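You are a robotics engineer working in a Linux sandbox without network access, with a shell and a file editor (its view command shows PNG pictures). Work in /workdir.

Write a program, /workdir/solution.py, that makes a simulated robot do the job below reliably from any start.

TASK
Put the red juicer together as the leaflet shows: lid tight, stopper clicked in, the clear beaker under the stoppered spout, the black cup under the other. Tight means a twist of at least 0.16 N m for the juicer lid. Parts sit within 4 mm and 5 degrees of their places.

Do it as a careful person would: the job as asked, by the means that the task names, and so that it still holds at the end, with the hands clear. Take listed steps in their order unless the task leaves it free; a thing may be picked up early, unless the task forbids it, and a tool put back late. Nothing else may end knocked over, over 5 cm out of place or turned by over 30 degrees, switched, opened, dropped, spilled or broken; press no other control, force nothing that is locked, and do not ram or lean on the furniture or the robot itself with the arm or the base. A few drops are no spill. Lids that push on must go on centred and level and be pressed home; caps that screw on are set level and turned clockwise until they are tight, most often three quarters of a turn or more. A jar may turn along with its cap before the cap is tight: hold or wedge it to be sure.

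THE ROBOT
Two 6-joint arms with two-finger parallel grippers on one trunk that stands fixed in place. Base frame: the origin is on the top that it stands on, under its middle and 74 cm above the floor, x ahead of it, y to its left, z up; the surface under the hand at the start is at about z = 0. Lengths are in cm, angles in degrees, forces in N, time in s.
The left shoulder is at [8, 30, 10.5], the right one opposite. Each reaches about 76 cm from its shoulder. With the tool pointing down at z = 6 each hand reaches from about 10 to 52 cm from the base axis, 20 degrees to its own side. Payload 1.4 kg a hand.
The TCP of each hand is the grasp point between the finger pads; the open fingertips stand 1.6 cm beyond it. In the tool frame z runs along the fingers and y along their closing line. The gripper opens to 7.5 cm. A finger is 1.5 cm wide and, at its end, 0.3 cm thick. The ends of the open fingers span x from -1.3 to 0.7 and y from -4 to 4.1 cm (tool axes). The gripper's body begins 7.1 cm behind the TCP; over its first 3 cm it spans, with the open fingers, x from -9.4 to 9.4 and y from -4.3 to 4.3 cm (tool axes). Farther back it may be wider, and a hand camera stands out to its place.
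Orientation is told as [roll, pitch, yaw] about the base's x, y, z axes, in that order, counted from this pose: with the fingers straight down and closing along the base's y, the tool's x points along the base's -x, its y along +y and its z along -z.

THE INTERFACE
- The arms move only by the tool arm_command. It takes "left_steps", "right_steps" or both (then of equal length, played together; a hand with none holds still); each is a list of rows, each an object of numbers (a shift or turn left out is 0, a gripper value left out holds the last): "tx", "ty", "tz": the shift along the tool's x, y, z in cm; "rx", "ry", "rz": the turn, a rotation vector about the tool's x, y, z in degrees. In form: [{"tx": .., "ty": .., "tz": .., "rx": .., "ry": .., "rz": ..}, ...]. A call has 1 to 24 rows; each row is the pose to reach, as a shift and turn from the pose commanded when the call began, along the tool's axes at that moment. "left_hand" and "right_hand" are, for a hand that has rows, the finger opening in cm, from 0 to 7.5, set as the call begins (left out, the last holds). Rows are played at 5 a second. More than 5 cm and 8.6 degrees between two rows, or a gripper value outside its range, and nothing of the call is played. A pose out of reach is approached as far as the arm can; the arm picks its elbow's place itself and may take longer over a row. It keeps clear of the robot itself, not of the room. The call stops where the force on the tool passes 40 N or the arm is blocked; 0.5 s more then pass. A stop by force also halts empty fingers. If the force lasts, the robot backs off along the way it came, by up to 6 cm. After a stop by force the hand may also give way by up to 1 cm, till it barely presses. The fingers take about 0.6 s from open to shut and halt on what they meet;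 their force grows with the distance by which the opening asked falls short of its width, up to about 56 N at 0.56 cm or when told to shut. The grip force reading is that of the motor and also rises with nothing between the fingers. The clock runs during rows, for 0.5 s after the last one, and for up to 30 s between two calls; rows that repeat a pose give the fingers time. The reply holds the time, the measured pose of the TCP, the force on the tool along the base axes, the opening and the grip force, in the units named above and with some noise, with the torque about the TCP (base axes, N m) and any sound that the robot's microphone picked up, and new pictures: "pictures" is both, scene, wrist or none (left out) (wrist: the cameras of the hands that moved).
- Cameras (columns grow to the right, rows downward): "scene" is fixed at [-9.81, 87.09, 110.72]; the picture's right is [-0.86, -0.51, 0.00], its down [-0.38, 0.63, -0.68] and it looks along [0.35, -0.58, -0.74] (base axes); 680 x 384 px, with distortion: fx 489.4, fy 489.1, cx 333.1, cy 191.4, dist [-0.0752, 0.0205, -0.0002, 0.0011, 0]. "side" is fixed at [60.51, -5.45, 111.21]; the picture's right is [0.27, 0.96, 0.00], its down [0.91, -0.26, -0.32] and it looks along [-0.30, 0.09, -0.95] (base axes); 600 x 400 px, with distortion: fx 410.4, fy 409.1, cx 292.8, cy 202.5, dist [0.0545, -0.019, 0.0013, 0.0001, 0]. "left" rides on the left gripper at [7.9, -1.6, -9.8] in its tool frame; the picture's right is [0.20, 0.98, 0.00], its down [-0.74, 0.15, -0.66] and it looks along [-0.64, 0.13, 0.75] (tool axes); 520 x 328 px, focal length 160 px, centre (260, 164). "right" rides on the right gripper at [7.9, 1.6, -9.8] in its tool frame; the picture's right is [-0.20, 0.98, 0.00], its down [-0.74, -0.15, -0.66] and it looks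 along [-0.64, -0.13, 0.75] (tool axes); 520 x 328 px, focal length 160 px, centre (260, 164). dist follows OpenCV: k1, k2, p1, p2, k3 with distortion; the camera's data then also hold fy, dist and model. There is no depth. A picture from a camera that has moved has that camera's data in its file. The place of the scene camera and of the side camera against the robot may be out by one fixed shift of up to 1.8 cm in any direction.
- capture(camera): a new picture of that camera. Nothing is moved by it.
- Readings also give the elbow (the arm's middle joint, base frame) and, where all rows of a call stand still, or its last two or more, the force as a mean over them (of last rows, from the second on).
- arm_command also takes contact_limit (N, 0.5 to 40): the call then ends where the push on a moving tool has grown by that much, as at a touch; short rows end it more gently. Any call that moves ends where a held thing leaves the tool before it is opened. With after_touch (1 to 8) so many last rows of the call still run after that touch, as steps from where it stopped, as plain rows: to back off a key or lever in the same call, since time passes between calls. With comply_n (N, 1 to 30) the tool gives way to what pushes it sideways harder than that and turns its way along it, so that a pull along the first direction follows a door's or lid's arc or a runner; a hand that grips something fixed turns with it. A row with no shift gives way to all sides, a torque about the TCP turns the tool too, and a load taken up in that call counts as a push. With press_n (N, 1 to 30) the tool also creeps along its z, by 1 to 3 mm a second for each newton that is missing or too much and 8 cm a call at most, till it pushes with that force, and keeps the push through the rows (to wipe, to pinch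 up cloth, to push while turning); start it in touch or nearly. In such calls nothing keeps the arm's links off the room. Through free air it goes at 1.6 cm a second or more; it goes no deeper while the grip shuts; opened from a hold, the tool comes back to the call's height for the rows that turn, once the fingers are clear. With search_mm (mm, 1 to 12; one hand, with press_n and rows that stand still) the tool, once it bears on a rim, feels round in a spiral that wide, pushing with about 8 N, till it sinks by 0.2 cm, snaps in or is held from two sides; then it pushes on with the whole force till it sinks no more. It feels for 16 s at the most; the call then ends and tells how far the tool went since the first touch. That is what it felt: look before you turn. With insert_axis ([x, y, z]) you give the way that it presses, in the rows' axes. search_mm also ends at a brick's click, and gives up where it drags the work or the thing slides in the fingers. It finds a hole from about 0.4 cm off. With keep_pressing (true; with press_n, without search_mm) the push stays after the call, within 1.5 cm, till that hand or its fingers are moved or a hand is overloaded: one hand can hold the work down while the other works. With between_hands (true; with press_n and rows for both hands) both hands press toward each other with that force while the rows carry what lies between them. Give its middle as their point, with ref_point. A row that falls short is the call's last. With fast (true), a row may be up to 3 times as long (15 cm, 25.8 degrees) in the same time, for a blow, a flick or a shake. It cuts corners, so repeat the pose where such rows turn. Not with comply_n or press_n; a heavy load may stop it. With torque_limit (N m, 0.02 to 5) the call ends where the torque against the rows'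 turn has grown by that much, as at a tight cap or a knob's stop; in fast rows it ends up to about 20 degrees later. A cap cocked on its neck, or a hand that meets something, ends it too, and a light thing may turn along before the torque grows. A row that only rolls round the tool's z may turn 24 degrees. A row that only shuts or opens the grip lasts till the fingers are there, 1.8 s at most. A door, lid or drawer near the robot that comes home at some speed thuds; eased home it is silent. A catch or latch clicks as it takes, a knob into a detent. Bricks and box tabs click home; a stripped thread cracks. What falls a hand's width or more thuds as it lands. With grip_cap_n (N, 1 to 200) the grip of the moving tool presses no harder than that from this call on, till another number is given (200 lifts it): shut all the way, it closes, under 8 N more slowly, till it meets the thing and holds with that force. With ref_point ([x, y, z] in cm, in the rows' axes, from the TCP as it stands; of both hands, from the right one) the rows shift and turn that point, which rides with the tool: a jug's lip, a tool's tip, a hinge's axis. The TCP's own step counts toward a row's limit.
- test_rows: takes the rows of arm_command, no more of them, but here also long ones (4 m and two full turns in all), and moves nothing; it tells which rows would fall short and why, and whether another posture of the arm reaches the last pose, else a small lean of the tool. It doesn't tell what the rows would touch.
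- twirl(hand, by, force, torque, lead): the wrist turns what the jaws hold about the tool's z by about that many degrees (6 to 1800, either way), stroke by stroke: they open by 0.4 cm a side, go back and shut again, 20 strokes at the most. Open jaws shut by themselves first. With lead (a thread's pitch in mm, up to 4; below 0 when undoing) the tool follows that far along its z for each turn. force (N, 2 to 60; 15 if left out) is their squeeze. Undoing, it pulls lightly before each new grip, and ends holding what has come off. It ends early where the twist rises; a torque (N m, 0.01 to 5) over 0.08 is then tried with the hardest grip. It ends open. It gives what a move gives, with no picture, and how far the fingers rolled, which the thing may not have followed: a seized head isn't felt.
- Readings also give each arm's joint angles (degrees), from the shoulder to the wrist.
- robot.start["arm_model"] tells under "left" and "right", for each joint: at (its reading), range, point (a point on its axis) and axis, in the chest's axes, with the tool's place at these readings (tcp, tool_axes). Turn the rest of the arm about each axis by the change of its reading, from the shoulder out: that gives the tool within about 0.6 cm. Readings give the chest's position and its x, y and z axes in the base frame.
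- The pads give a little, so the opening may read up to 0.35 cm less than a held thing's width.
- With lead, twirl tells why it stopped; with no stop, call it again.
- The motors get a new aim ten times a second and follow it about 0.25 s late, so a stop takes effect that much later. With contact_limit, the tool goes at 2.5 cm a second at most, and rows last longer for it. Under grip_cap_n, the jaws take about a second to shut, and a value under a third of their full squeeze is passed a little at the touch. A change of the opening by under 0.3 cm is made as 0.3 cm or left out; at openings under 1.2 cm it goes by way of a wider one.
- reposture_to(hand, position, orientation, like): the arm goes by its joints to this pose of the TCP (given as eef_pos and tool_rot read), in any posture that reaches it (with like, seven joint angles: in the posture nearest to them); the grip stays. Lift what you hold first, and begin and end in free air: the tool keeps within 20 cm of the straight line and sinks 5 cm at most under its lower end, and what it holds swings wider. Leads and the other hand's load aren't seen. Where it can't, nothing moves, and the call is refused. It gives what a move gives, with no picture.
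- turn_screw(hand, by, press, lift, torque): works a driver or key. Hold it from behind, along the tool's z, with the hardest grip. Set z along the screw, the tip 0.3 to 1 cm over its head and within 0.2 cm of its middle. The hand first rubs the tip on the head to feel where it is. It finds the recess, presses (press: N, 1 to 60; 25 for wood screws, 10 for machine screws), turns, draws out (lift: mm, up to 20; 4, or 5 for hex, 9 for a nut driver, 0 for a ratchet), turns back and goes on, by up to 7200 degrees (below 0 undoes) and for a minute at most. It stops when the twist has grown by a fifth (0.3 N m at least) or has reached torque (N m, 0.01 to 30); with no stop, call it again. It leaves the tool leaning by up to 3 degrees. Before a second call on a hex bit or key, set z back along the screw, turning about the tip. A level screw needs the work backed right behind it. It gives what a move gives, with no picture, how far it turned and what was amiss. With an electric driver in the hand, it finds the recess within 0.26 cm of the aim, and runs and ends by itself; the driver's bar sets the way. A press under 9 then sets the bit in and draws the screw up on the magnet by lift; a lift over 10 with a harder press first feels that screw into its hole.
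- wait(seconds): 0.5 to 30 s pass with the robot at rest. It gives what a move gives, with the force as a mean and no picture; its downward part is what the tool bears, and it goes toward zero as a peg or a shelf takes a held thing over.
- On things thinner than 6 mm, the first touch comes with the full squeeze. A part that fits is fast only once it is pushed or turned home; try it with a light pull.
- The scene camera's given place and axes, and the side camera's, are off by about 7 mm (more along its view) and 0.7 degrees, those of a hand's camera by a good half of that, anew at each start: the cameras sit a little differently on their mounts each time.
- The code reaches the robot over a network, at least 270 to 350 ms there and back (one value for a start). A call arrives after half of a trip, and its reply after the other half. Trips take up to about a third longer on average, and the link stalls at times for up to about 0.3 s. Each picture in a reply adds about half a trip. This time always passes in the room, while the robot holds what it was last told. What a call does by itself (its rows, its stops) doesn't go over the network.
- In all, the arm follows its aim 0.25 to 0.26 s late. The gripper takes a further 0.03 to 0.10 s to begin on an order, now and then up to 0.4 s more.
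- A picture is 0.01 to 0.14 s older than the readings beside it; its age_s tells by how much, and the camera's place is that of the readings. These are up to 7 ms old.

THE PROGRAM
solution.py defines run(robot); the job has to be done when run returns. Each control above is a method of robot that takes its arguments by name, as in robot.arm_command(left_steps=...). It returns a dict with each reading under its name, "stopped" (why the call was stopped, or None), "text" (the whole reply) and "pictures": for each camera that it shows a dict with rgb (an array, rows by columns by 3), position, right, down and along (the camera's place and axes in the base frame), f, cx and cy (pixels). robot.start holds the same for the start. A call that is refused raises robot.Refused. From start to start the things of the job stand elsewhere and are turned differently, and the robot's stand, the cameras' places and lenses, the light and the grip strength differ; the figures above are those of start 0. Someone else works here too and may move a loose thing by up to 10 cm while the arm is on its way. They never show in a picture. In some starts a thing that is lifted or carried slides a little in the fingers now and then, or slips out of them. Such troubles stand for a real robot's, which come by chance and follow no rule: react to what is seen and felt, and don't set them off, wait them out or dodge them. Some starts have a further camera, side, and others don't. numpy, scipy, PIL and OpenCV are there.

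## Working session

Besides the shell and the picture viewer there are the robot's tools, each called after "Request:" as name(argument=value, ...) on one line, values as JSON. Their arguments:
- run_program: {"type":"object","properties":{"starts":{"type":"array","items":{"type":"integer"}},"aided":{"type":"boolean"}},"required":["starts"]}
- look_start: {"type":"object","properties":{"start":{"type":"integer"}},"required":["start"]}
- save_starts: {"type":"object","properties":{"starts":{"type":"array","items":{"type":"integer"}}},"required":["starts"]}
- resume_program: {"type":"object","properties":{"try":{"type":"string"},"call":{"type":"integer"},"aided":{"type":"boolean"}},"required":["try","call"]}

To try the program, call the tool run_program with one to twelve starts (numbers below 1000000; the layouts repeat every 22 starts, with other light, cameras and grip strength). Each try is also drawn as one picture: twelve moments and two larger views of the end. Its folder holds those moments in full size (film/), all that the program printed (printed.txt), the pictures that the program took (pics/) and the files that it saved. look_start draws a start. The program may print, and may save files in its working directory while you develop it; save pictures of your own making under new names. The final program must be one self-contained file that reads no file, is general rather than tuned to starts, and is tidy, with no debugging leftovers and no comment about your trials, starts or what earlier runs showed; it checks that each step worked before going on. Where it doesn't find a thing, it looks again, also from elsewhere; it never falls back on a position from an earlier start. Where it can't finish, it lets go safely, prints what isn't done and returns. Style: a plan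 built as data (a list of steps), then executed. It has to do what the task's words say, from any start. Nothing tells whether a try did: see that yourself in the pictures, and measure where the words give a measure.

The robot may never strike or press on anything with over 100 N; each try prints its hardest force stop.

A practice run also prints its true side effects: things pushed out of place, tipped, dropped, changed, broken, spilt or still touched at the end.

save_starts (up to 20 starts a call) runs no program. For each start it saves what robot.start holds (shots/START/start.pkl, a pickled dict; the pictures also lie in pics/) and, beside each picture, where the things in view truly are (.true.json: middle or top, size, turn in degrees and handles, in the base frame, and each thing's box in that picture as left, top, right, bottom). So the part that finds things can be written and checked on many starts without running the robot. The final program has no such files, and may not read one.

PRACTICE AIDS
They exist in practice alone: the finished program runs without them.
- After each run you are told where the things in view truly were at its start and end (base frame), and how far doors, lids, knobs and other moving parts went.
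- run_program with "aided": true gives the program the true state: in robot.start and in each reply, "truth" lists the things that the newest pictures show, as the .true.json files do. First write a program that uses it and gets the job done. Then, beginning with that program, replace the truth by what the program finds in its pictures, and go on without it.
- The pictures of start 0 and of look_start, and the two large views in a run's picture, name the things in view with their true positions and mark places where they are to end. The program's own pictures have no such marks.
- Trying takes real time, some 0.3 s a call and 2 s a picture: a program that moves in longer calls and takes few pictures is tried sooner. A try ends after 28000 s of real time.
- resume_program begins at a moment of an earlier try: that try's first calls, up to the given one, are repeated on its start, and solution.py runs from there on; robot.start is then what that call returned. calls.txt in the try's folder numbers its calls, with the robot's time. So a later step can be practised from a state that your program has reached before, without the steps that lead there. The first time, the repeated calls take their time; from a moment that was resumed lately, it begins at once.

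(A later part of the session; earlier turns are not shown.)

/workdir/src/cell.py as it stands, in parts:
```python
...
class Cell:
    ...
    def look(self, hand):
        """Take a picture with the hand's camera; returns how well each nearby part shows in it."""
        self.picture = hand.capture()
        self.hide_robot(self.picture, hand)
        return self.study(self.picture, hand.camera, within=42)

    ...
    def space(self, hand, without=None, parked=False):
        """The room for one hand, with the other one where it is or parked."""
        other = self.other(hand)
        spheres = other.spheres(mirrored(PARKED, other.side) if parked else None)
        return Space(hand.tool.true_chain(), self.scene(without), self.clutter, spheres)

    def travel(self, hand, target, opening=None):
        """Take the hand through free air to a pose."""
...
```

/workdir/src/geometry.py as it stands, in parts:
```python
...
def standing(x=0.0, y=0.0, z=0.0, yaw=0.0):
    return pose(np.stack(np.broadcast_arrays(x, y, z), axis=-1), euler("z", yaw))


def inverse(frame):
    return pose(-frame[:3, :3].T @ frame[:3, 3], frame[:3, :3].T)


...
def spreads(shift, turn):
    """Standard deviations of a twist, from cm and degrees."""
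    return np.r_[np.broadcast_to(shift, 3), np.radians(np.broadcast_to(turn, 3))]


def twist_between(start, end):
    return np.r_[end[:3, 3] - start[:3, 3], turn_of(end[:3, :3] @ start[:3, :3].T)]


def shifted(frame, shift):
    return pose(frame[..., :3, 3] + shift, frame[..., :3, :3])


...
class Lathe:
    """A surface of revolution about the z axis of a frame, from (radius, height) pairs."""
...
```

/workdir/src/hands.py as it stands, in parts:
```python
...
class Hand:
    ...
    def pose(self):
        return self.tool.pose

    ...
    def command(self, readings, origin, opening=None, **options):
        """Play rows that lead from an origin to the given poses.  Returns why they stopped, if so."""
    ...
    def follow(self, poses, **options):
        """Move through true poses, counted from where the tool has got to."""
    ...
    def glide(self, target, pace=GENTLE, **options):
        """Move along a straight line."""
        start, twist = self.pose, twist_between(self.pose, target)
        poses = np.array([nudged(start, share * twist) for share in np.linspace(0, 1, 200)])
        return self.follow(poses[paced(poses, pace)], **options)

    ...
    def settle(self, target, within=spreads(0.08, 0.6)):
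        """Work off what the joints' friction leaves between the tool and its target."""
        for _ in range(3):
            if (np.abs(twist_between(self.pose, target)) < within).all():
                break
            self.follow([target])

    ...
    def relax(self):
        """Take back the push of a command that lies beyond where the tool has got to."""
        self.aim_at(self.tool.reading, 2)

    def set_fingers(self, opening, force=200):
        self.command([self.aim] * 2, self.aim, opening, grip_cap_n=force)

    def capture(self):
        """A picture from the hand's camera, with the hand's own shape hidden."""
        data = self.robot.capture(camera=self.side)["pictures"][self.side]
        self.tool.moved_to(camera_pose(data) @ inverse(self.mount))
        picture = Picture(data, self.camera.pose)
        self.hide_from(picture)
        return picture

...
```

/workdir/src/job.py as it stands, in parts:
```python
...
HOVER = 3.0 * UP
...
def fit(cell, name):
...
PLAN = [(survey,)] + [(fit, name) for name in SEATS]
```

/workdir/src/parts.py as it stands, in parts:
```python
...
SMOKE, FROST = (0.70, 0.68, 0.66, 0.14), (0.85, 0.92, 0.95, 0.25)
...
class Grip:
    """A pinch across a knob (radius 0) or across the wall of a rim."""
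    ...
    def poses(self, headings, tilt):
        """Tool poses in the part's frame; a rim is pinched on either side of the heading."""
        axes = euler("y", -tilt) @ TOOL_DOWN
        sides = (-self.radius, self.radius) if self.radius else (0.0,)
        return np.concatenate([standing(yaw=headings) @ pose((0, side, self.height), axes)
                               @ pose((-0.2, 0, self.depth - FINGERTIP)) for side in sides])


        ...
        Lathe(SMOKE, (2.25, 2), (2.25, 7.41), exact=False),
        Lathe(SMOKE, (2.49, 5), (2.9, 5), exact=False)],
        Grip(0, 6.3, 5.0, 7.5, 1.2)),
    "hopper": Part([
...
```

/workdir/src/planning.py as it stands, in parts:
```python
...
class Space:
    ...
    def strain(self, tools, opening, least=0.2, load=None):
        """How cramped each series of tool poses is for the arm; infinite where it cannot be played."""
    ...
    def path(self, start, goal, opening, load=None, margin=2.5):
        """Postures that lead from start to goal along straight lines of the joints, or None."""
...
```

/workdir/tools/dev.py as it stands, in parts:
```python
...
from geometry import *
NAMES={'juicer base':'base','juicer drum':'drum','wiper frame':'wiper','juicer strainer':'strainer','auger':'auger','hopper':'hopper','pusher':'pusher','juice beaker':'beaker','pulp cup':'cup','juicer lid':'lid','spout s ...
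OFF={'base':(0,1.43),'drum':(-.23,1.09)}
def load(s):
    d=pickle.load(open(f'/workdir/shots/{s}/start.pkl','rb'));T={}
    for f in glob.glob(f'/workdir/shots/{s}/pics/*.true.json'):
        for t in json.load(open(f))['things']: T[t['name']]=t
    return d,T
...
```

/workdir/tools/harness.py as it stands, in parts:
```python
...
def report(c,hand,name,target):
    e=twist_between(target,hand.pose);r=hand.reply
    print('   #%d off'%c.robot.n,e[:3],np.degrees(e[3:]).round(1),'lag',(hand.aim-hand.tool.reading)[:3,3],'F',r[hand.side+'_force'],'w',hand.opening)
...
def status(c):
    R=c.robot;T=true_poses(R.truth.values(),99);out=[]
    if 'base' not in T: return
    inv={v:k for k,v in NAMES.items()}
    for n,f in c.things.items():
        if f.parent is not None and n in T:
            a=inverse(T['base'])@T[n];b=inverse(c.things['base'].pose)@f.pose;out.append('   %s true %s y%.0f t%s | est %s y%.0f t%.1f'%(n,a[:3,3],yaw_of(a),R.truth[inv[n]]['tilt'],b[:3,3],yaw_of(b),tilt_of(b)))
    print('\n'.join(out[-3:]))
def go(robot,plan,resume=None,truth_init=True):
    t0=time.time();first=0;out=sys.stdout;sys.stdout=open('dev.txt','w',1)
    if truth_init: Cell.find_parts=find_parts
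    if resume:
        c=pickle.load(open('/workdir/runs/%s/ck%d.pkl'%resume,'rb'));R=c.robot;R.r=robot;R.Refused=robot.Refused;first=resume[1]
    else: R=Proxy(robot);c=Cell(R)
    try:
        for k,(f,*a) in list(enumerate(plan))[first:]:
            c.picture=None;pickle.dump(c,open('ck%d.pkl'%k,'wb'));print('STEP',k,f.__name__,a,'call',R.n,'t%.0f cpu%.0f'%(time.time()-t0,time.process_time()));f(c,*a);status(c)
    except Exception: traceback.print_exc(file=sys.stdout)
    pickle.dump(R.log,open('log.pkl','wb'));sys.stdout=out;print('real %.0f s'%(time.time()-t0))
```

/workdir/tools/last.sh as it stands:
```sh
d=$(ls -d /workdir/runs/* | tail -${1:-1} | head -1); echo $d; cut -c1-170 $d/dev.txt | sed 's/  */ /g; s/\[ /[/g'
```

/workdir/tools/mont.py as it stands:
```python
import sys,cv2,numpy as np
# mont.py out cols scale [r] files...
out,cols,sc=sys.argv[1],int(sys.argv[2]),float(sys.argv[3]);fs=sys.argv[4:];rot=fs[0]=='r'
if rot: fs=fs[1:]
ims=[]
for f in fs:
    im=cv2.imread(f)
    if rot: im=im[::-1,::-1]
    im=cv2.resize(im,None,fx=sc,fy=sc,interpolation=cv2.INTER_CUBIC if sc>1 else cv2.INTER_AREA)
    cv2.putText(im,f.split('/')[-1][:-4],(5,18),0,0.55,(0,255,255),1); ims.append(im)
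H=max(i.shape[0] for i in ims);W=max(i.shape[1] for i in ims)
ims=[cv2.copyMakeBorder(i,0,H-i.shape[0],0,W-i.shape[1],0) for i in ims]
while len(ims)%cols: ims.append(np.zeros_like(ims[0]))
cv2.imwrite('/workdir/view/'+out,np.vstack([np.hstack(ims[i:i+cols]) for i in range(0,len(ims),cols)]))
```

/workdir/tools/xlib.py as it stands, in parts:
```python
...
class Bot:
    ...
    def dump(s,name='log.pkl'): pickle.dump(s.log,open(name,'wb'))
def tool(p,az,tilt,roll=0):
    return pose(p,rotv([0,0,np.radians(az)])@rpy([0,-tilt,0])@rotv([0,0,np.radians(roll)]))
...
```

View /workdir/view/a.png

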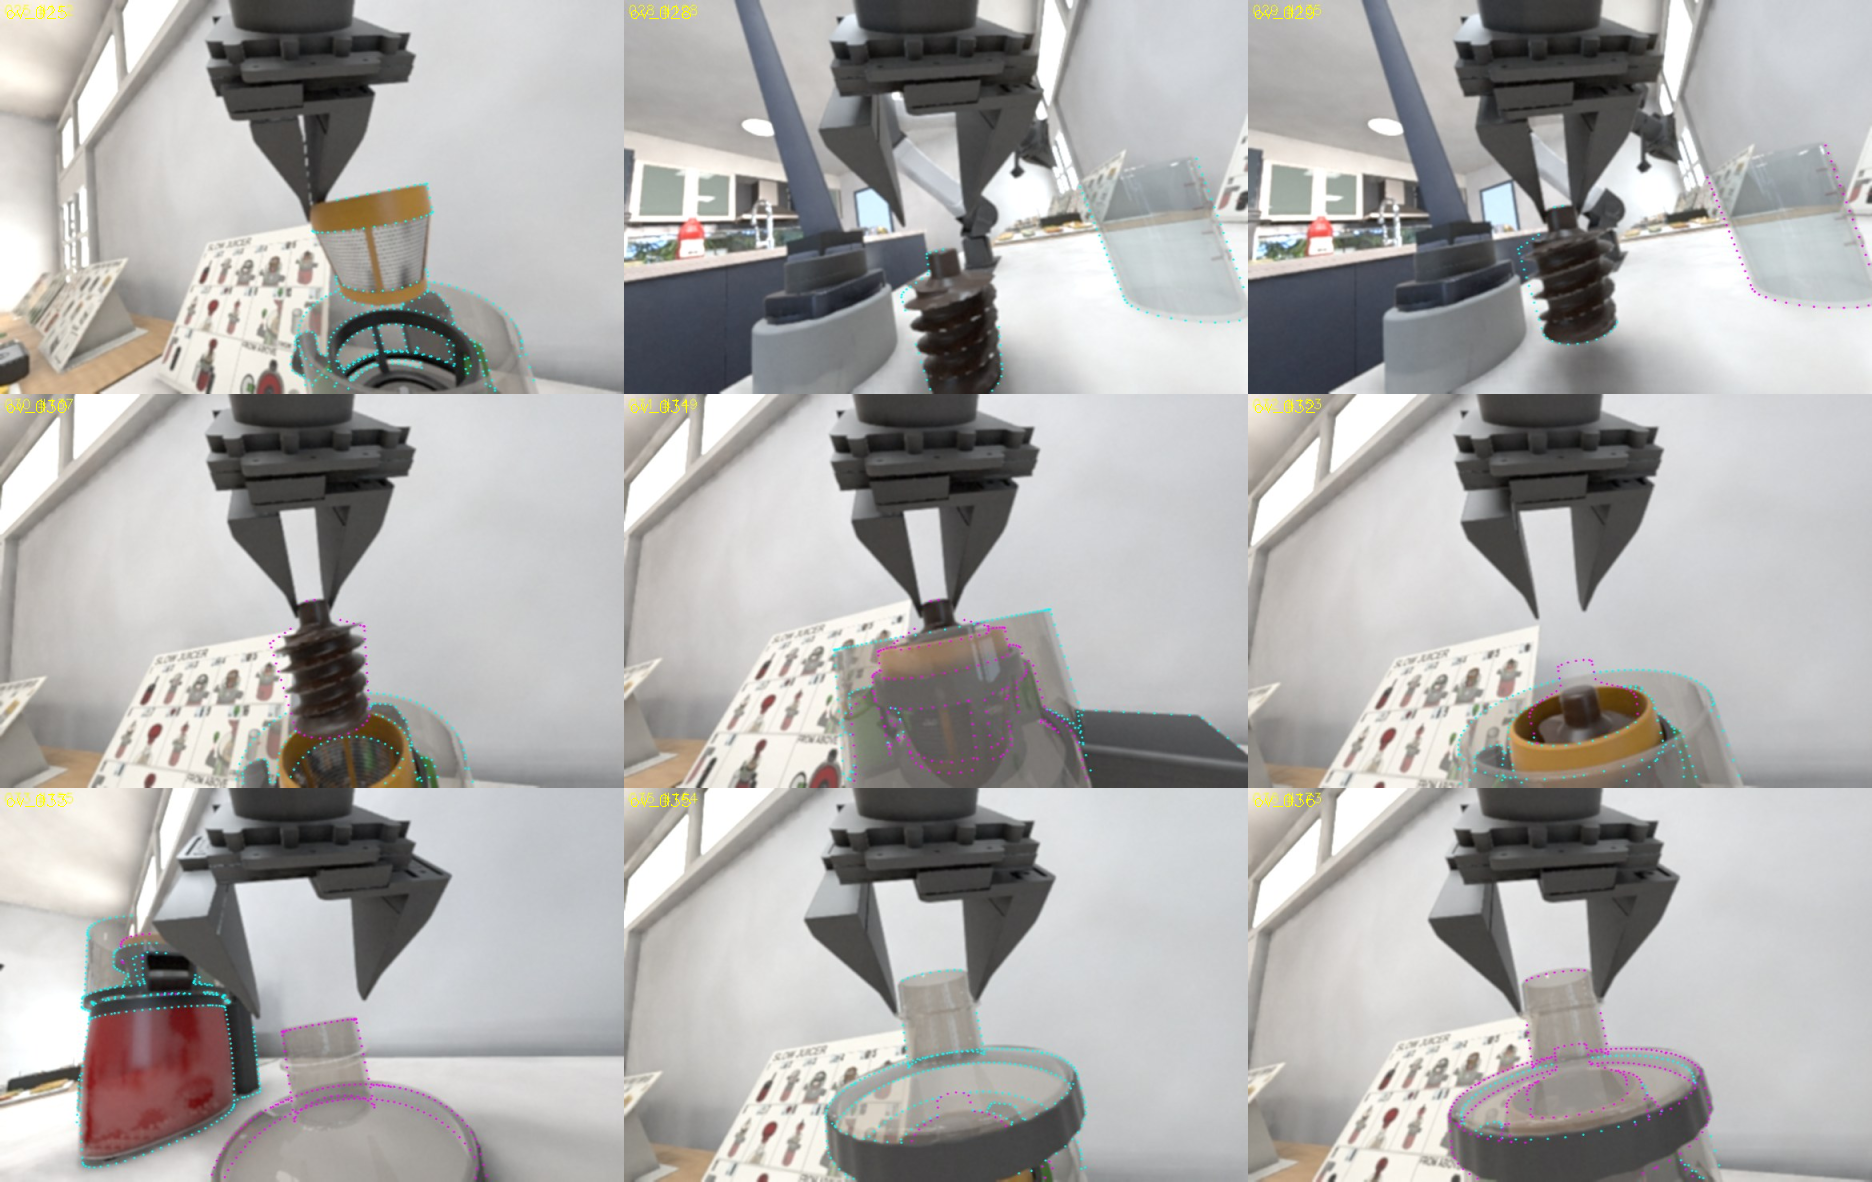

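```bash
cd /workdir; cat tools/crop.py; ls runs/009_start0/pics runs/008_start20/pics runs/007_start0/pics | tr '\n' ' ' | sed 's/[0-9a-z_]*\.json//g'; tools/py - <<'E'
from dev import *
ims=[]
for f,(x,y) in (('runs/004_start0/pics/019_left.png',(476,274)),):
    im=cv2.imread(f)[::-1,::-1];ims.append(cv2.resize(im[y-30:y+30,x-40:x+40],None,fx=8,fy=8,interpolation=cv2.INTER_CUBIC))
cv2.imwrite('view/b.png',np.clip(np.hstack(ims)*1.5,0,255))
E
tools/py tools/mont.py a.png 4 0.6 runs/009_start0/ov_0{11,12,13,14,15,16,17,18,19,20,21,22}.jpg
```

```text
import sys,cv2,numpy as np
# crop.py out file x0 y0 x1 y1 scale [r]
im=cv2.imread(sys.argv[2]); x0,y0,x1,y1=map(int,sys.argv[3:7]); sc=float(sys.argv[7])
if len(sys.argv)>8: im=im[::-1,::-1]
im=cv2.resize(im[y0:y1,x0:x1],None,fx=sc,fy=sc,interpolation=cv2.INTER_LANCZOS4)
im=(255*(im/255.)**0.7).astype(np.uint8)
cv2.imwrite('/workdir/view/'+sys.argv[1],im)
runs/007_start0/pics:  000_left.png  000_right.png  000_scene.png  000_side.png  010_right.png  012_right.png  015_right.png  018_right.png  020_right.png  023_right.png  028_right.png  030_right.png  034_right.png  042_left.png  045_right.png  047_left.png  049_right.png  052_left.png  054_right.png  057_left.png  059_right.png  061_left.png  064_right.png  runs/008_start20/pics:  000_left.png  000_right.png  000_scene.png  000_side.png  002_side.png  006_left.png  006_scene.png  008_scene.png  009_scene.png  010_scene.png  011_scene.png  012_scene.png  013_scene.png  014_scene.png  015_scene.png  016_scene.png  017_scene.png  019_left.png  019_scene.png  runs/009_start0/pics:  000_left.png  000_right.png  000_scene.png  000_side.png  004_scene.png  005_side.png  008_left.png  011_left.png  015_left.png  018_left.png  023_right.png  026_right.png  030_right.png  033_right.png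  038_left.png  044_left.png  050_left.png  053_left.png  057_left.png  076_left.png  080_left.png  086_right.png  093_right.png  102_right.png  105_right.png  109_right.png  123_right.png  127_right.png [ WARN:0@0.275] global loadsave.cpp:1063 imwrite_ Unsupported depth image for selected encoder is fallbacked to CV_8U.
```

View /workdir/view/b.png

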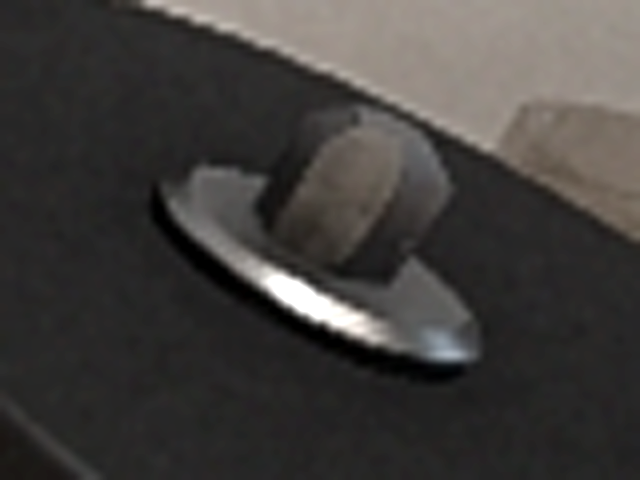

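```bash
cd /workdir
cat > tools/xp.py <<'E'
from harness import *
def arc(c,hand,name,tilt):
    part=PARTS[name];sp=c.space(hand,name);T=pose(c.things['base'].pose[:3,3]+UP*c.things[name].pose[2,3])
    tools=T@part.grip.poses(HEADINGS,tilt);st=sp.strain(tools[:,None],7.5,.3)
    print(tilt,hand.side,{int(h):round(float(s),1) for h,s in zip(HEADINGS,st) if np.isfinite(s)});return st
def tl(c,hand):
    R=c.robot;r=R.capture(camera=hand.side);t=R.truth
    print('   lid',{k:v for k,v in t['juicer lid'].items() if k not in('name','box','size')},'drum',t['juicer drum']['yaw'],'base',t['juicer base']['yaw'],t['juicer base']['centre'])
E
cat > /tmp/d1.py <<'E'
from xp import *
c=pickle.load(open('/workdir/runs/011_start0/ck5.pkl','rb'))
c.put('lid',c.things['base'],c.things['base'].pose@pose((0,0,19.1)),spreads(.1,1))
for t in (35,45,55,65,75):
    for h in c.hands: arc(c,h,'lid',t)
print(c.robot.truth['juicer lid'])
E
tools/py /tmp/d1.py; tail -5 runs/011_start0/calls.txt | cut -c1-200
```

```text
35 left {}
35 right {}
45 left {}
45 right {0: 4.2, 10: 2.9, 20: 2.3, 30: 2.2, 40: 2.3, 50: 2.7, 60: 3.7}
55 left {}
55 right {0: 1.2, 10: 0.8, 20: 0.7, 30: 0.6, 40: 0.6, 50: 0.8, 60: 1.0, 70: 1.7, 80: 3.5, 340: 4.8, 350: 2.1}
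65 left {}
65 right {0: 0.5, 10: 0.5, 20: 0.5, 30: 0.5, 40: 0.5, 50: 0.5, 60: 0.5, 70: 0.6, 80: 1.2, 90: 3.5, 340: 1.6, 350: 0.7}
75 left {}
75 right {0: 0.5, 10: 0.5, 20: 0.5, 30: 0.5, 40: 0.5, 50: 0.5, 60: 0.5, 70: 0.6, 80: 2.0, 90: 4.3, 330: 3.8, 340: 1.9, 350: 0.6}
{'name': 'juicer lid', 'centre': [52.0, -22.8, 3.8], 'size': [13.7, 13.7, 7.5], 'yaw': 178.0, 'tilt': 0, 'foot_top_z': [0.0, 7.5]}
173 325.6 s capture
174 327.5 s arm_command
175 328.9 s arm_command
176 330.6 s arm_command
177 331.0 s capture
```

```bash
cd /workdir; python - <<'E'
s=open('tools/harness.py').read()
s=s.replace("f(c,*a);status(c)\n","f(c,*a);status(c)\n        c.picture=None;pickle.dump(c,open('ck%d.pkl'%len(plan),'wb'));print('END',len(plan),'call',R.n,'t%.0f cpu%.0f'%(time.time()-t0,time.process_time()))\n")
open('tools/harness.py','w').write(s)
E
cat > solution.py <<'E'
import sys; sys.path.insert(0,'/workdir/tools')
from xp import *
def fixaug(c):
    c.put('auger',c.things['base'],c.things['base'].pose@pose((0,0,13.1)),spreads(.1,1));fit(c,'lid')
def screw(c):
    hand=c.hands[1];g=PARTS['lid'].grip;tl(c,hand)
    at=lambda h,z=19.1:pose(c.things['base'].pose[:3,3]+UP*z)@g.poses(np.array([h]),65)[0]
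    c.travel(hand,shifted(at(75),HOVER),7.5);hand.glide(at(75));hand.settle(at(75));c.look(hand)
    for k in range(6):
        hand.set_fingers(0,20);print('stroke',k,'w',hand.opening,hand.reply['right_moment'])
        for h in (45,15,-15):
            st=hand.follow([at(x) for x in np.linspace(h+30,h,7)[1:]],torque_limit=.3)
            c.report(hand,'lid',at(h));print('    M',hand.reply['right_moment'],st)
            if st: print(hand.reply['text']);break
        tl(c,hand);hand.set_fingers(7.5)
        if st: break
        hand.follow([at(x) for x in np.linspace(-15,75,15)[1:]]);hand.settle(at(75))
    tl(c,hand)
def run(robot): go(robot,PLAN[:5]+[(fixaug,),(screw,)],('011_start0',5))
E
```

```text
(no output)
```

Request:
resume_program(try="011_start0", call=153, aided=true)

```text
start 0: the program ran to its end; ended at 311 s after 10 calls; force stops 0; side effects: none; picture: runs/012_start0/film.png
truly, at the start (base frame, cm): juicer base middle [49.1, -4.4, 9.0], turned -102.0 degrees; juicer drum middle [42.3, 27.1, 3.8], turned -81.0 degrees; wiper frame middle [21.8, 31.4, 2.5], turned -93.0 degrees; juicer strainer middle [45.9, 9.5, 3.2], turned 85.0 degrees; auger middle [10.8, 0.5, 3.7], turned -179.0 degrees; hopper middle [21.3, -35.5, 2.6], turned 32.0 degrees; pusher middle [34.9, -2.7, 4.5], turned 76.0 degrees; juice beaker middle [25.5, 9.4, 5.3], turned 44.0 degrees; pulp cup middle [47.8, -39.8, 5.3], turned -130.0 degrees; juicer lid middle [52.0, -22.8, 3.8], turned 178.0 degrees; spout stopper middle [32.1, -26.6, 1.3], turned 60.0 degrees; leaflet middle [61.9, 29.0, 13.3], turned -90.0 degrees; beet shot bottle middle [37.0, -51.5, 4.1], turned -121.0 degrees; berry shot bottle middle [45.5, -52.0, 4.1], turned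 -80.0 degrees; carrot shot bottle middle [28.5, -51.0, 4.1], turned -84.0 degrees; melon shot bottle middle [43.0, -59.2, 4.1], turned -113.0 degrees
truly, at the end (base frame, cm): juicer base middle [49.1, -4.4, 9.0], turned -102.0 degrees; juicer drum middle [48.9, -4.2, 16.3], turned -101.0 degrees; wiper frame middle [47.7, -4.1, 15.6], turned -101.0 degrees; juicer strainer middle [47.6, -4.2, 16.3], turned 74.0 degrees; auger middle [47.7, -4.1, 16.8], turned 84.0 degrees; hopper middle [21.3, -35.5, 2.6], turned 32.0 degrees; pusher middle [34.9, -2.7, 4.5], turned 76.0 degrees; juice beaker middle [25.5, 9.4, 5.3], turned 44.0 degrees; pulp cup middle [47.8, -39.8, 5.3], turned -130.0 degrees; juicer lid middle [55.1, -21.9, 3.8], turned 172.0 degrees; spout stopper middle [32.1, -26.6, 1.3], turned 60.0 degrees; orange slice middle [25.2, 67.9, 1.7], turned -90.0 degrees; pineapple ring middle [33.6, 67.9, 1.7], turned 111.0 degrees; kiwi slice middle [16.8, 67.9, 1.7], turned 178.0 degrees; pineapple ring middle [8.4, 67.9, 1.7], turned 44.0 degrees; berry shot bottle middle [45.5, -52.0, 4.1], turned -80.0 degrees
real 36 s
```

```bash
cd /workdir; tools/last.sh
```

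```text
/workdir/runs/012_start0
STEP 5 fixaug [] call 153 t0 cpu1
 transfer 2.7 right 60 False
 L33 #155 lid41 bas67 dru70 wip64 str30
not confirmed
 L34 #162 lid75 bas76 dru82 wip73 str34
 in hand [-0.08 0.01 -0.04 0.23 0.37 -0.08] 5.53
 STOP 163 stopped in row 5 (right hand): the held thing left the tool; the commanded pose is now the measured one
Traceback (most recent call last):
 File "/workdir/tools/harness.py", line 57, in go
 c.picture=None;pickle.dump(c,open('ck%d.pkl'%k,'wb'));print('STEP',k,f.__name__,a,'call',R.n,'t%.0f cpu%.0f'%(time.time()-t0,time.process_time()));f(c,*a);status(c)
 ~^^^^^^
 File "solution.py", line 4, in fixaug
 c.put('auger',c.things['base'],c.things['base'].pose@pose((0,0,13.1)),spreads(.1,1));fit(c,'lid')
 ~~~^^^^^^^^^
 File "/workdir/src/job.py", line 143, in fit
 return place(cell, name, hand, cell.things["base"], pose(SEATS[name].place), SEATS[name].way, SEATS[name].drop)
 File "/workdir/src/job.py", line 107, in place
 cell.travel(hand, shifted(target(), way))
 ~~~~~~~~~~~^^^^^^^^^^^^^^^^^^^^^^^^^^^^^^
 File "/workdir/src/cell.py", line 107, in travel
 raise Failure(f"the {hand.side} hand was stopped on its way ({stopped})")
planning.Failure: the right hand was stopped on its way (stopped in row 5 (right hand): the held thing left the tool; the commanded pose is now the measured one)
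```

```bash
cd /workdir; ls runs/012_start0/pics runs/011_start0/pics | tr '\n' ' ' | sed 's/[0-9a-z_]*\.json//g'; tools/py - <<'E'
from dev import *
ims=[]
fs=sorted(glob.glob('runs/012_start0/pics/*right.png'))[-2:]+sorted(glob.glob('runs/011_start0/pics/*right.png'))[-1:]
for f in fs:
    im=cv2.imread(f)[::-1,::-1];ims.append(cv2.resize(im[130:270,190:330],None,fx=4.4,fy=4.4,interpolation=cv2.INTER_CUBIC))
cv2.imwrite('view/b.png',np.uint8(np.clip((np.hstack(ims)-40.)*2,0,255)))
E
```

```text
runs/011_start0/pics:  129_right.png  131_right.png  139_right.png  142_right.png  153_right.png  157_right.png  159_right.png  167_right.png  170_right.png  183_right.png  187_right.png  189_right.png  197_right.png  199_right.png  209_right.png  213_right.png  runs/012_start0/pics:  188_right.png  190_right.png  198_right.png 
```

View /workdir/view/b.png

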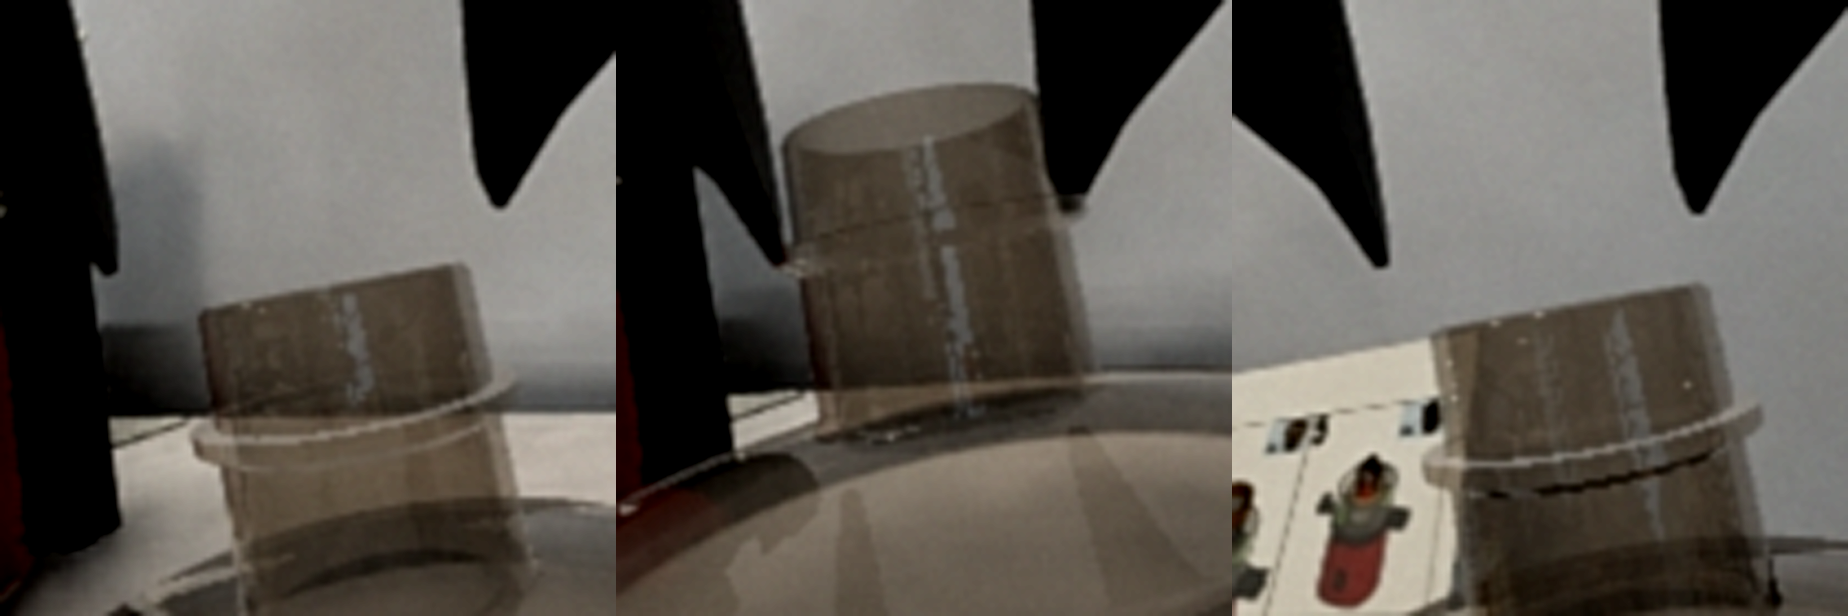

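```bash
cd /workdir; python - <<'E'
s=open('src/parts.py').read()
s=s.replace("Lathe(SMOKE, (2.49, 5), (2.9, 5), exact=False)],\n        Grip(0, 6.3, 5.0, 7.5, 1.2)),","Lathe(SMOKE, (2.49, 5.05), (2.85, 5.05), (2.85, 5.4), (2.49, 5.4), exact=False)],\n        Grip(0, 5.4, 5.7, 7.5, 1.3)),")
open('src/parts.py','w').write(s)
E
```

```text
(no output)
```

Request:
resume_program(try="011_start0", call=153, aided=true)

```text
start 0: the program ran to its end; ended at 401 s after 64 calls; force stops 0; side effects: none; picture: runs/013_start0/film.png
truly, at the start (base frame, cm): juicer base middle [49.1, -4.4, 9.0], turned -102.0 degrees; juicer drum middle [42.3, 27.1, 3.8], turned -81.0 degrees; wiper frame middle [21.8, 31.4, 2.5], turned -93.0 degrees; juicer strainer middle [45.9, 9.5, 3.2], turned 85.0 degrees; auger middle [10.8, 0.5, 3.7], turned -179.0 degrees; hopper middle [21.3, -35.5, 2.6], turned 32.0 degrees; pusher middle [34.9, -2.7, 4.5], turned 76.0 degrees; juice beaker middle [25.5, 9.4, 5.3], turned 44.0 degrees; pulp cup middle [47.8, -39.8, 5.3], turned -130.0 degrees; juicer lid middle [52.0, -22.8, 3.8], turned 178.0 degrees; spout stopper middle [32.1, -26.6, 1.3], turned 60.0 degrees; leaflet middle [61.9, 29.0, 13.3], turned -90.0 degrees; beet shot bottle middle [37.0, -51.5, 4.1], turned -121.0 degrees; berry shot bottle middle [45.5, -52.0, 4.1], turned -80.0 degrees; carrot shot bottle middle [28.5, -51.0, 4.1], turned -84.0 degrees; melon shot bottle middle [43.0, -59.2, 4.1], turned -113.0 degrees
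truly, at the end (base frame, cm): juicer base middle [49.1, -4.4, 9.0], turned -102.0 degrees; juicer drum middle [48.8, -4.1, 16.3], turned -101.0 degrees; wiper frame middle [47.6, -4.1, 15.6], turned -101.0 degrees; juicer strainer middle [47.6, -4.2, 16.3], turned 74.0 degrees; auger middle [47.7, -4.2, 16.8], turned 82.0 degrees; hopper middle [21.3, -35.5, 2.6], turned 32.0 degrees; pusher middle [34.9, -2.7, 4.5], turned 76.0 degrees; juice beaker middle [25.5, 9.4, 5.3], turned 44.0 degrees; pulp cup middle [47.8, -39.8, 5.3], turned -130.0 degrees; juicer lid middle [47.7, -4.2, 22.5], turned -110.0 degrees; spout stopper middle [32.1, -26.6, 1.3], turned 60.0 degrees; orange slice middle [25.2, 67.9, 1.7], turned -90.0 degrees; pineapple ring middle [33.6, 67.9, 1.7], turned 111.0 degrees; kiwi slice middle [16.8, 67.9, 1.7], turned 178.0 degrees; pineapple ring middle [8.4, 67.9, 1.7], turned 44.0 degrees; pineapple ring middle [25.2, 76.3, 1.7], turned -23.0 degrees
real 252 s
```

```bash
cd /workdir; tools/last.sh
```

```text
/workdir/runs/013_start0
STEP 5 fixaug [] call 153 t0 cpu1
 transfer 2.8 right 55 False
 L33 #155 lid40 bas62 dru73 wip67 str18
not confirmed
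 L34 #160 lid77 bas77 dru90 wip70 str25 pus59
 in hand [-0.13 -0.04 -0.18 0.39 0.62 -0.1 ] 5.62
 L35 #162 dru65 lid75 bas77 wip62 str57 aug16
 #170 off [-0.03 -0.09 1.31] [-0.1 0.2 0. ] lag [0.01 -0.07 0.48] F [3.7, 1.8, 2.4] w 5.62
 #171 off [0.12 0.05 0.75] [0.9 -1.4 0.1] lag [-0.12 -0.11 -0.55] F [1.0, 1.2, 1.8] w 5.62
 #172 off [0.15 0.07 -0.09] [0.3 -1.2 -0. ] lag [-0.28 -0.18 -1.06] F [1.0, 0.8, 2.9] w 5.6
 #173 off [0.11 0.09 -0.24] [0.9 -1.1 -0.3] lag [-0.4 -0.26 -1.66] F [0.1, -0.8, 1.2] w 5.6
 L36 #174 dru67 lid24 wip35 str53 aug6
 #175 off [0.1 0.09 -0.15] [0.8 -1.2 -0.5] lag [0. -0.01 0. ] F [-1.0, -2.2, -2.8] w 5.6
 L37 #178 dru63 bas64 lid47 wip34 str32 aug3
 strainer true [0.1 0.02 13.1 ] y176 t0 | est [-0.12 0.06 13.12] y-180 t0.5
 auger true [-0. -0. 13.1] y-175 t0 | est [0. -0. 13.1] y-0 t0.0
 lid true [-0. -0. 19.1] y-100 t0 | est [-0.21 0.17 19.05] y-101 t1.4
STEP 6 screw [] call 178 t94 cpu8
 lid {'centre': [47.7, -4.1, 22.8], 'yaw': 158.0, 'tilt': 0, 'foot_top_z': [19.1, 26.6]} drum -102.0 base -102.0 [49.1, -4.4, 9.0]
 L38 #185 dru71 bas38 lid50 wip52 str52 aug24
stroke 0 w 5.7 [-0.06, 0.08, -0.03]
 #187 off [0.03 0.11 0.28] [-0.4 -0.3 0.4] lag [-0.18 0.13 -0.22] F [-1.0, -1.4, 2.1] w 5.7
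 M [-0.19, -0.08, 0.04] None
 #188 off [-0.1 0.13 0.25] [-0.2 -0.4 0.3] lag [-0.09 0.03 -0.46] F [1.7, 1.2, 2.1] w 5.7
 M [-0.33, 0.03, 0.12] None
 #189 off [0.01 0.01 0.23] [0.4 0.1 0. ] lag [-0.09 0.04 -0.7 ] F [-0.1, -0.5, 1.3] w 5.7
 M [-0.23, 0.11, 0.05] None
 lid {'centre': [47.8, -4.1, 22.8], 'yaw': 68.0, 'tilt': 0, 'foot_top_z': [19.0, 26.6]} drum -103.0 base -102.0 [49.1, -4.4, 9.0]
stroke 1 w 5.7 [0.01, 0.01, 0.01]
 #195 off [-0.01 0.13 -0.08] [-0.2 0.3 0.8] lag [-0.02 -0.1 0.23] F [1.1, 0.0, 0.3] w 5.7
 M [0.04, -0.06, 0.03] None
 #196 off [-0.05 0.17 -0.15] [-0. 0.1 -0.1] lag [0.03 -0.28 0.38] F [-1.9, -1.4, 0.5] w 5.7
 M [-0.1, -0.08, 0.07] None
 #197 off [-0.01 0. -0.1 ] [0.3 0.3 0.5] lag [0.03 -0.28 0.48] F [-0.1, -0.7, 0.4] w 5.7
 M [-0.05, 0.02, 0.01] None
 lid {'centre': [47.7, -4.1, 22.6], 'yaw': -22.0, 'tilt': 0, 'foot_top_z': [18.9, 26.4]} drum -103.0 base -102.0 [49.1, -4.4, 9.0]
stroke 2 w 5.7 [-0.02, 0.04, 0.03]
 #205 off [-0.04 0.17 -0.09] [-0.1 0. 0.8] lag [-0.2 -0.21 0.5 ] F [4.9, 1.0, 1.6] w 5.7
 M [-0.06, 0.0, 0.1] None
 #206 off [-0.14 0.07 -0.21] [0. 0.1 0.6] lag [-0.06 -0.29 0.71] F [-2.5, -3.5, 0.0] w 5.7
 M [-0.08, -0.11, 0.12] None
 #207 off [-0.02 0.04 -0.15] [0.2 1. 0.6] lag [-0.03 -0.34 0.86] F [-1.8, -4.2, -0.3] w 5.7
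 M [-0.02, -0.05, 0.12] None
 lid {'centre': [47.7, -4.0, 22.5], 'yaw': -111.0, 'tilt': 0, 'foot_top_z': [18.8, 26.3]} drum -103.0 base -102.0 [49.1, -4.4, 9.0]
stroke 3 w 5.7 [-0.01, 0.05, 0.04]
 STOP 214 stopped in row 3 (right hand): the torque grew by the amount asked; the commanded pose is now the measured one
 #214 off [-0.02 -0.01 -0.11] [0.2 -0.2 27.1] lag [0. 0. 0.] F [-2.8, -2.2, -0.3] w 5.75
 M [-0.02, -0.05, -0.16] stopped in row 3 (right hand): the torque grew by the amount asked; the commanded pose is now the measured one
time_s: 398.0
left_eef_pos: [25.99, 48.32, 23.31]
left_tool_rot: [-6.8, -65.2, 51.1]
left_force: [0.1, -0.6, 0.4]
left_moment: [-0.02, -0.01, 0.01]
left_grip_width: 1.2
left_grip_force: 0.1
left_joint angles: [-42.5, -45.3, 0.0, 130.0, 29.8, 91.0, 3.6]
left_elbow: [-6.4, 18.7, 29.1]
right_eef_pos: [47.67, -4.56, 24.83]
right_tool_rot: [1.3, -66.3, 72.7]
right_force: [-2.8, -2.2, -0.3]
right_moment: [-0.02, -0.05, -0.16]
right_grip_width: 5.75
right_grip_force: 18.9
right_joint angles: [18.2, 16.2, 0.0, 77.9, 34.0, 40.6, -30.2]
right_elbow: [14.89, -27.11, 35.91]
right joints allow a turn about the tool's z of: [150.0, -90.0]
chest position: [0.0, -0.02, 10.5]
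chest axes: [[1.0, 0.0, 0.0], [0.0, 1.0, 0.0], [0.0, 0.0, 1.0]]
stopped in row 3 (right hand): the torque grew by the amount asked; the commanded pose is now the measured one
 lid {'centre': [47.7, -4.2, 22.5], 'yaw': -110.0, 'tilt': 0, 'foot_top_z': [18.8, 26.3]} drum -101.0 base -102.0 [49.1, -4.4, 9.0]
 lid {'centre': [47.7, -4.2, 22.5], 'yaw': -110.0, 'tilt': 0, 'foot_top_z': [18.8, 26.3]} drum -101.0 base -102.0 [49.1, -4.4, 9.0]
 strainer true [0.12 -0.08 13.1 ] y176 t0 | est [-0.13 0.07 13.12] y-180 t0.4
 auger true [0.1 0.02 13.1 ] y-176 t0 | est [-0. -0. 13.1] y0 t0.0
 lid true [0.1 0.02 18.8 ] y-8 t0 | est [-0.02 0.09 19.09] y-101 t0.4
END 7 call 217 t252 cpu9
```

```bash
cd /workdir
cat > solution.py <<'E'
import sys; sys.path.insert(0,'/workdir/tools')
from xp import *
def wind(c):
    hand=c.hands[1];g=PARTS['lid'].grip;R=c.robot
    at=lambda h,z=18.8:pose(c.things['base'].pose[:3,3]+UP*z)@g.poses(np.array([h]),65)[0]
    for force,h0 in ((10,70),(20,55),(50,40)):
        hand.glide(at(h0));hand.settle(at(h0));hand.set_fingers(0,force);print('force',force,hand.reply['right_grip_force'],hand.opening)
        a0=hand.aim;r0=hand.tool.reading;c0=pose(r0[:3,3])
        for k in range(1,7):
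            T=c0@standing(yaw=-3*k)@inverse(c0);T=shifted(T@a0,0)
            hand.command([T]*3,hand.aim);r=hand.reply
            print(' cmd',3*k,'read %.1f'%-np.degrees(twist_between(r0,hand.tool.reading)[5]),'M',r['right_moment'],'F',r['right_force'],hand.opening,[x for x in r['text'].split('\n') if 'sound' in x or 'crack' in x])
            if k%2==0: tl(c,hand)
        hand.set_fingers(7.5);hand.relax();print(hand.reply['right_moment']);tl(c,hand)
def run(robot): go(robot,[None]*7+[(wind,)],('013_start0',7))
E
sed -i 's/for k,(f,\*a) in list(enumerate(plan))\[first:\]:/for k,(f,*a) in list(enumerate(plan))[first:]:/' tools/harness.py
```

```text
(no output)
```

Request:
resume_program(try="013_start0", call=217, aided=true)

```text
start 0: the program ran to its end; ended at 462 s after 49 calls; force stops 0; side effects: none; picture: runs/014_start0/film.png
truly, at the start (base frame, cm): juicer base middle [49.1, -4.4, 9.0], turned -102.0 degrees; juicer drum middle [42.3, 27.1, 3.8], turned -81.0 degrees; wiper frame middle [21.8, 31.4, 2.5], turned -93.0 degrees; juicer strainer middle [45.9, 9.5, 3.2], turned 85.0 degrees; auger middle [10.8, 0.5, 3.7], turned -179.0 degrees; hopper middle [21.3, -35.5, 2.6], turned 32.0 degrees; pusher middle [34.9, -2.7, 4.5], turned 76.0 degrees; juice beaker middle [25.5, 9.4, 5.3], turned 44.0 degrees; pulp cup middle [47.8, -39.8, 5.3], turned -130.0 degrees; juicer lid middle [52.0, -22.8, 3.8], turned 178.0 degrees; spout stopper middle [32.1, -26.6, 1.3], turned 60.0 degrees; leaflet middle [61.9, 29.0, 13.3], turned -90.0 degrees; beet shot bottle middle [37.0, -51.5, 4.1], turned -121.0 degrees; berry shot bottle middle [45.5, -52.0, 4.1], turned -80.0 degrees; carrot shot bottle middle [28.5, -51.0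, 4.1], turned -84.0 degrees; melon shot bottle middle [43.0, -59.2, 4.1], turned -113.0 degrees
truly, at the end (base frame, cm): juicer base middle [48.6, -4.8, 9.0], turned -114.0 degrees; juicer drum middle [48.4, -4.3, 16.3], turned -116.0 degrees; wiper frame middle [47.3, -4.0, 15.6], turned -116.0 degrees; juicer strainer middle [47.3, -4.1, 16.3], turned 60.0 degrees; auger middle [47.3, -4.2, 16.8], turned 66.0 degrees; hopper middle [21.3, -35.5, 2.6], turned 32.0 degrees; pusher middle [34.9, -2.7, 4.5], turned 76.0 degrees; juice beaker middle [25.5, 9.4, 5.3], turned 44.0 degrees; pulp cup middle [47.8, -39.8, 5.3], turned -130.0 degrees; juicer lid middle [47.3, -4.1, 22.5], turned -125.0 degrees; spout stopper middle [32.1, -26.6, 1.3], turned 60.0 degrees; orange slice middle [25.2, 67.9, 1.7], turned -90.0 degrees; pineapple ring middle [33.6, 67.9, 1.7], turned 111.0 degrees; kiwi slice middle [16.8, 67.9, 1.7], turned 178.0 degrees; pineapple ring middle [8.4, 67.9, 1.7], turned 44.0 degrees; pineapple ring middle [25.2, 76.3, 1.7], turned -23.0 degrees
real 175 s
```

```bash
cd /workdir; tools/last.sh
```

```text
/workdir/runs/014_start0
STEP 7 wind [] call 217 t0 cpu1
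force 10 11.2 5.75
 cmd 3 read 2.1 M [0.03, 0.17, 0.19] F [1.9, 1.1, 0.1] 5.75 []
 cmd 6 read 4.8 M [0.01, 0.02, 0.19] F [2.5, -0.1, 0.1] 5.75 []
 lid {'centre': [47.7, -4.0, 22.5], 'yaw': -112.0, 'tilt': 0, 'foot_top_z': [18.8, 26.3]} drum -103.0 base -102.0 [49.1, -4.4, 9.0]
 cmd 9 read 8.1 M [-0.05, -0.05, 0.13] F [1.3, 0.1, 0.1] 5.75 []
 cmd 12 read 11.1 M [-0.06, -0.19, 0.06] F [1.3, -0.1, 0.0] 5.7 []
 lid {'centre': [47.7, -4.0, 22.5], 'yaw': -113.0, 'tilt': 0, 'foot_top_z': [18.8, 26.3]} drum -103.0 base -102.0 [49.1, -4.4, 9.0]
 cmd 15 read 14.2 M [-0.01, 0.04, 0.07] F [2.0, -0.8, 0.7] 5.65 []
 cmd 18 read 17.4 M [0.06, 0.02, 0.25] F [0.2, -0.7, -0.7] 5.6 []
 lid {'centre': [47.7, -4.0, 22.5], 'yaw': -113.0, 'tilt': 0, 'foot_top_z': [18.8, 26.3]} drum -103.0 base -102.0 [49.1, -4.4, 9.0]
[0.0, 0.01, -0.01]
 lid {'centre': [47.7, -4.0, 22.5], 'yaw': -113.0, 'tilt': 0, 'foot_top_z': [18.8, 26.3]} drum -103.0 base -102.0 [49.1, -4.4, 9.0]
force 20 17.1 5.62
 cmd 3 read 2.2 M [0.06, 0.11, 0.2] F [1.8, -0.2, 0.4] 5.58 []
 cmd 6 read 4.5 M [0.17, -0.01, 0.38] F [-0.9, -0.9, -0.4] 5.58 []
 lid {'centre': [47.8, -4.0, 22.5], 'yaw': -113.0, 'tilt': 0, 'foot_top_z': [18.8, 26.3]} drum -103.0 base -102.0 [49.1, -4.4, 9.0]
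 cmd 9 read 6.8 M [0.03, -0.05, 0.52] F [2.2, -0.2, 0.2] 5.6 []
 cmd 12 read 9.4 M [0.01, 0.04, 0.65] F [3.1, 0.4, 0.5] 5.65 []
 lid {'centre': [47.7, -4.0, 22.5], 'yaw': -113.0, 'tilt': 0, 'foot_top_z': [18.8, 26.3]} drum -103.0 base -102.0 [49.1, -4.4, 9.0]
 cmd 15 read 12.2 M [-0.01, 0.01, 0.71] F [3.4, -0.6, 0.5] 5.67 []
 cmd 18 read 15.1 M [0.01, -0.05, 0.62] F [2.9, -0.3, 0.5] 5.72 []
 lid {'centre': [47.7, -4.0, 22.5], 'yaw': -114.0, 'tilt': 0, 'foot_top_z': [18.8, 26.3]} drum -104.0 base -102.0 [49.1, -4.4, 9.0]
[0.02, -0.03, -0.03]
 lid {'centre': [47.7, -4.0, 22.5], 'yaw': -114.0, 'tilt': 0, 'foot_top_z': [18.8, 26.3]} drum -104.0 base -102.0 [49.1, -4.4, 9.0]
force 50 46.2 5.7
 cmd 3 read 0.8 M [0.1, 0.08, 0.49] F [1.7, -1.4, 0.3] 5.7 []
 cmd 6 read 2.7 M [0.06, 0.07, 0.69] F [2.9, -1.0, 0.4] 5.7 []
 lid {'centre': [47.6, -3.9, 22.6], 'yaw': -116.0, 'tilt': 1, 'foot_top_z': [18.7, 26.5]} drum -106.0 base -104.0 [49.0, -4.5, 9.0]
 cmd 9 read 5.3 M [-0.01, -0.08, 0.77] F [1.0, -2.2, 0.3] 5.7 []
 cmd 12 read 8.1 M [-0.05, -0.01, 0.82] F [2.0, -0.1, 0.2] 5.7 []
 lid {'centre': [47.4, -3.7, 22.7], 'yaw': -121.0, 'tilt': 2, 'foot_top_z': [18.7, 26.7]} drum -111.0 base -109.0 [48.8, -4.6, 9.0]
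 cmd 15 read 10.7 M [-0.09, -0.01, 0.91] F [1.7, -1.2, 0.2] 5.7 []
 cmd 18 read 13.6 M [-0.03, -0.05, 0.84] F [-0.2, -1.1, 0.2] 5.7 []
 lid {'centre': [47.3, -3.7, 22.7], 'yaw': -126.0, 'tilt': 2, 'foot_top_z': [18.7, 26.7]} drum -116.0 base -114.0 [48.6, -4.8, 9.0]
[0.02, -0.01, 0.0]
 lid {'centre': [47.3, -4.1, 22.5], 'yaw': -125.0, 'tilt': 0, 'foot_top_z': [18.8, 26.3]} drum -116.0 base -114.0 [48.6, -4.8, 9.0]
 strainer true [-0.11 -0.04 13.1 ] y174 t0 | est [-0.13 0.07 13.12] y-180 t0.4
 auger true [-0.02 -0. 13.1 ] y180 t0 | est [-0. -0. 13.1] y0 t0.0
 lid true [-0.11 -0.04 18.8 ] y-11 t0 | est [-0.02 0.09 19.09] y-101 t0.4
END 8 call 266 t175 cpu2
```

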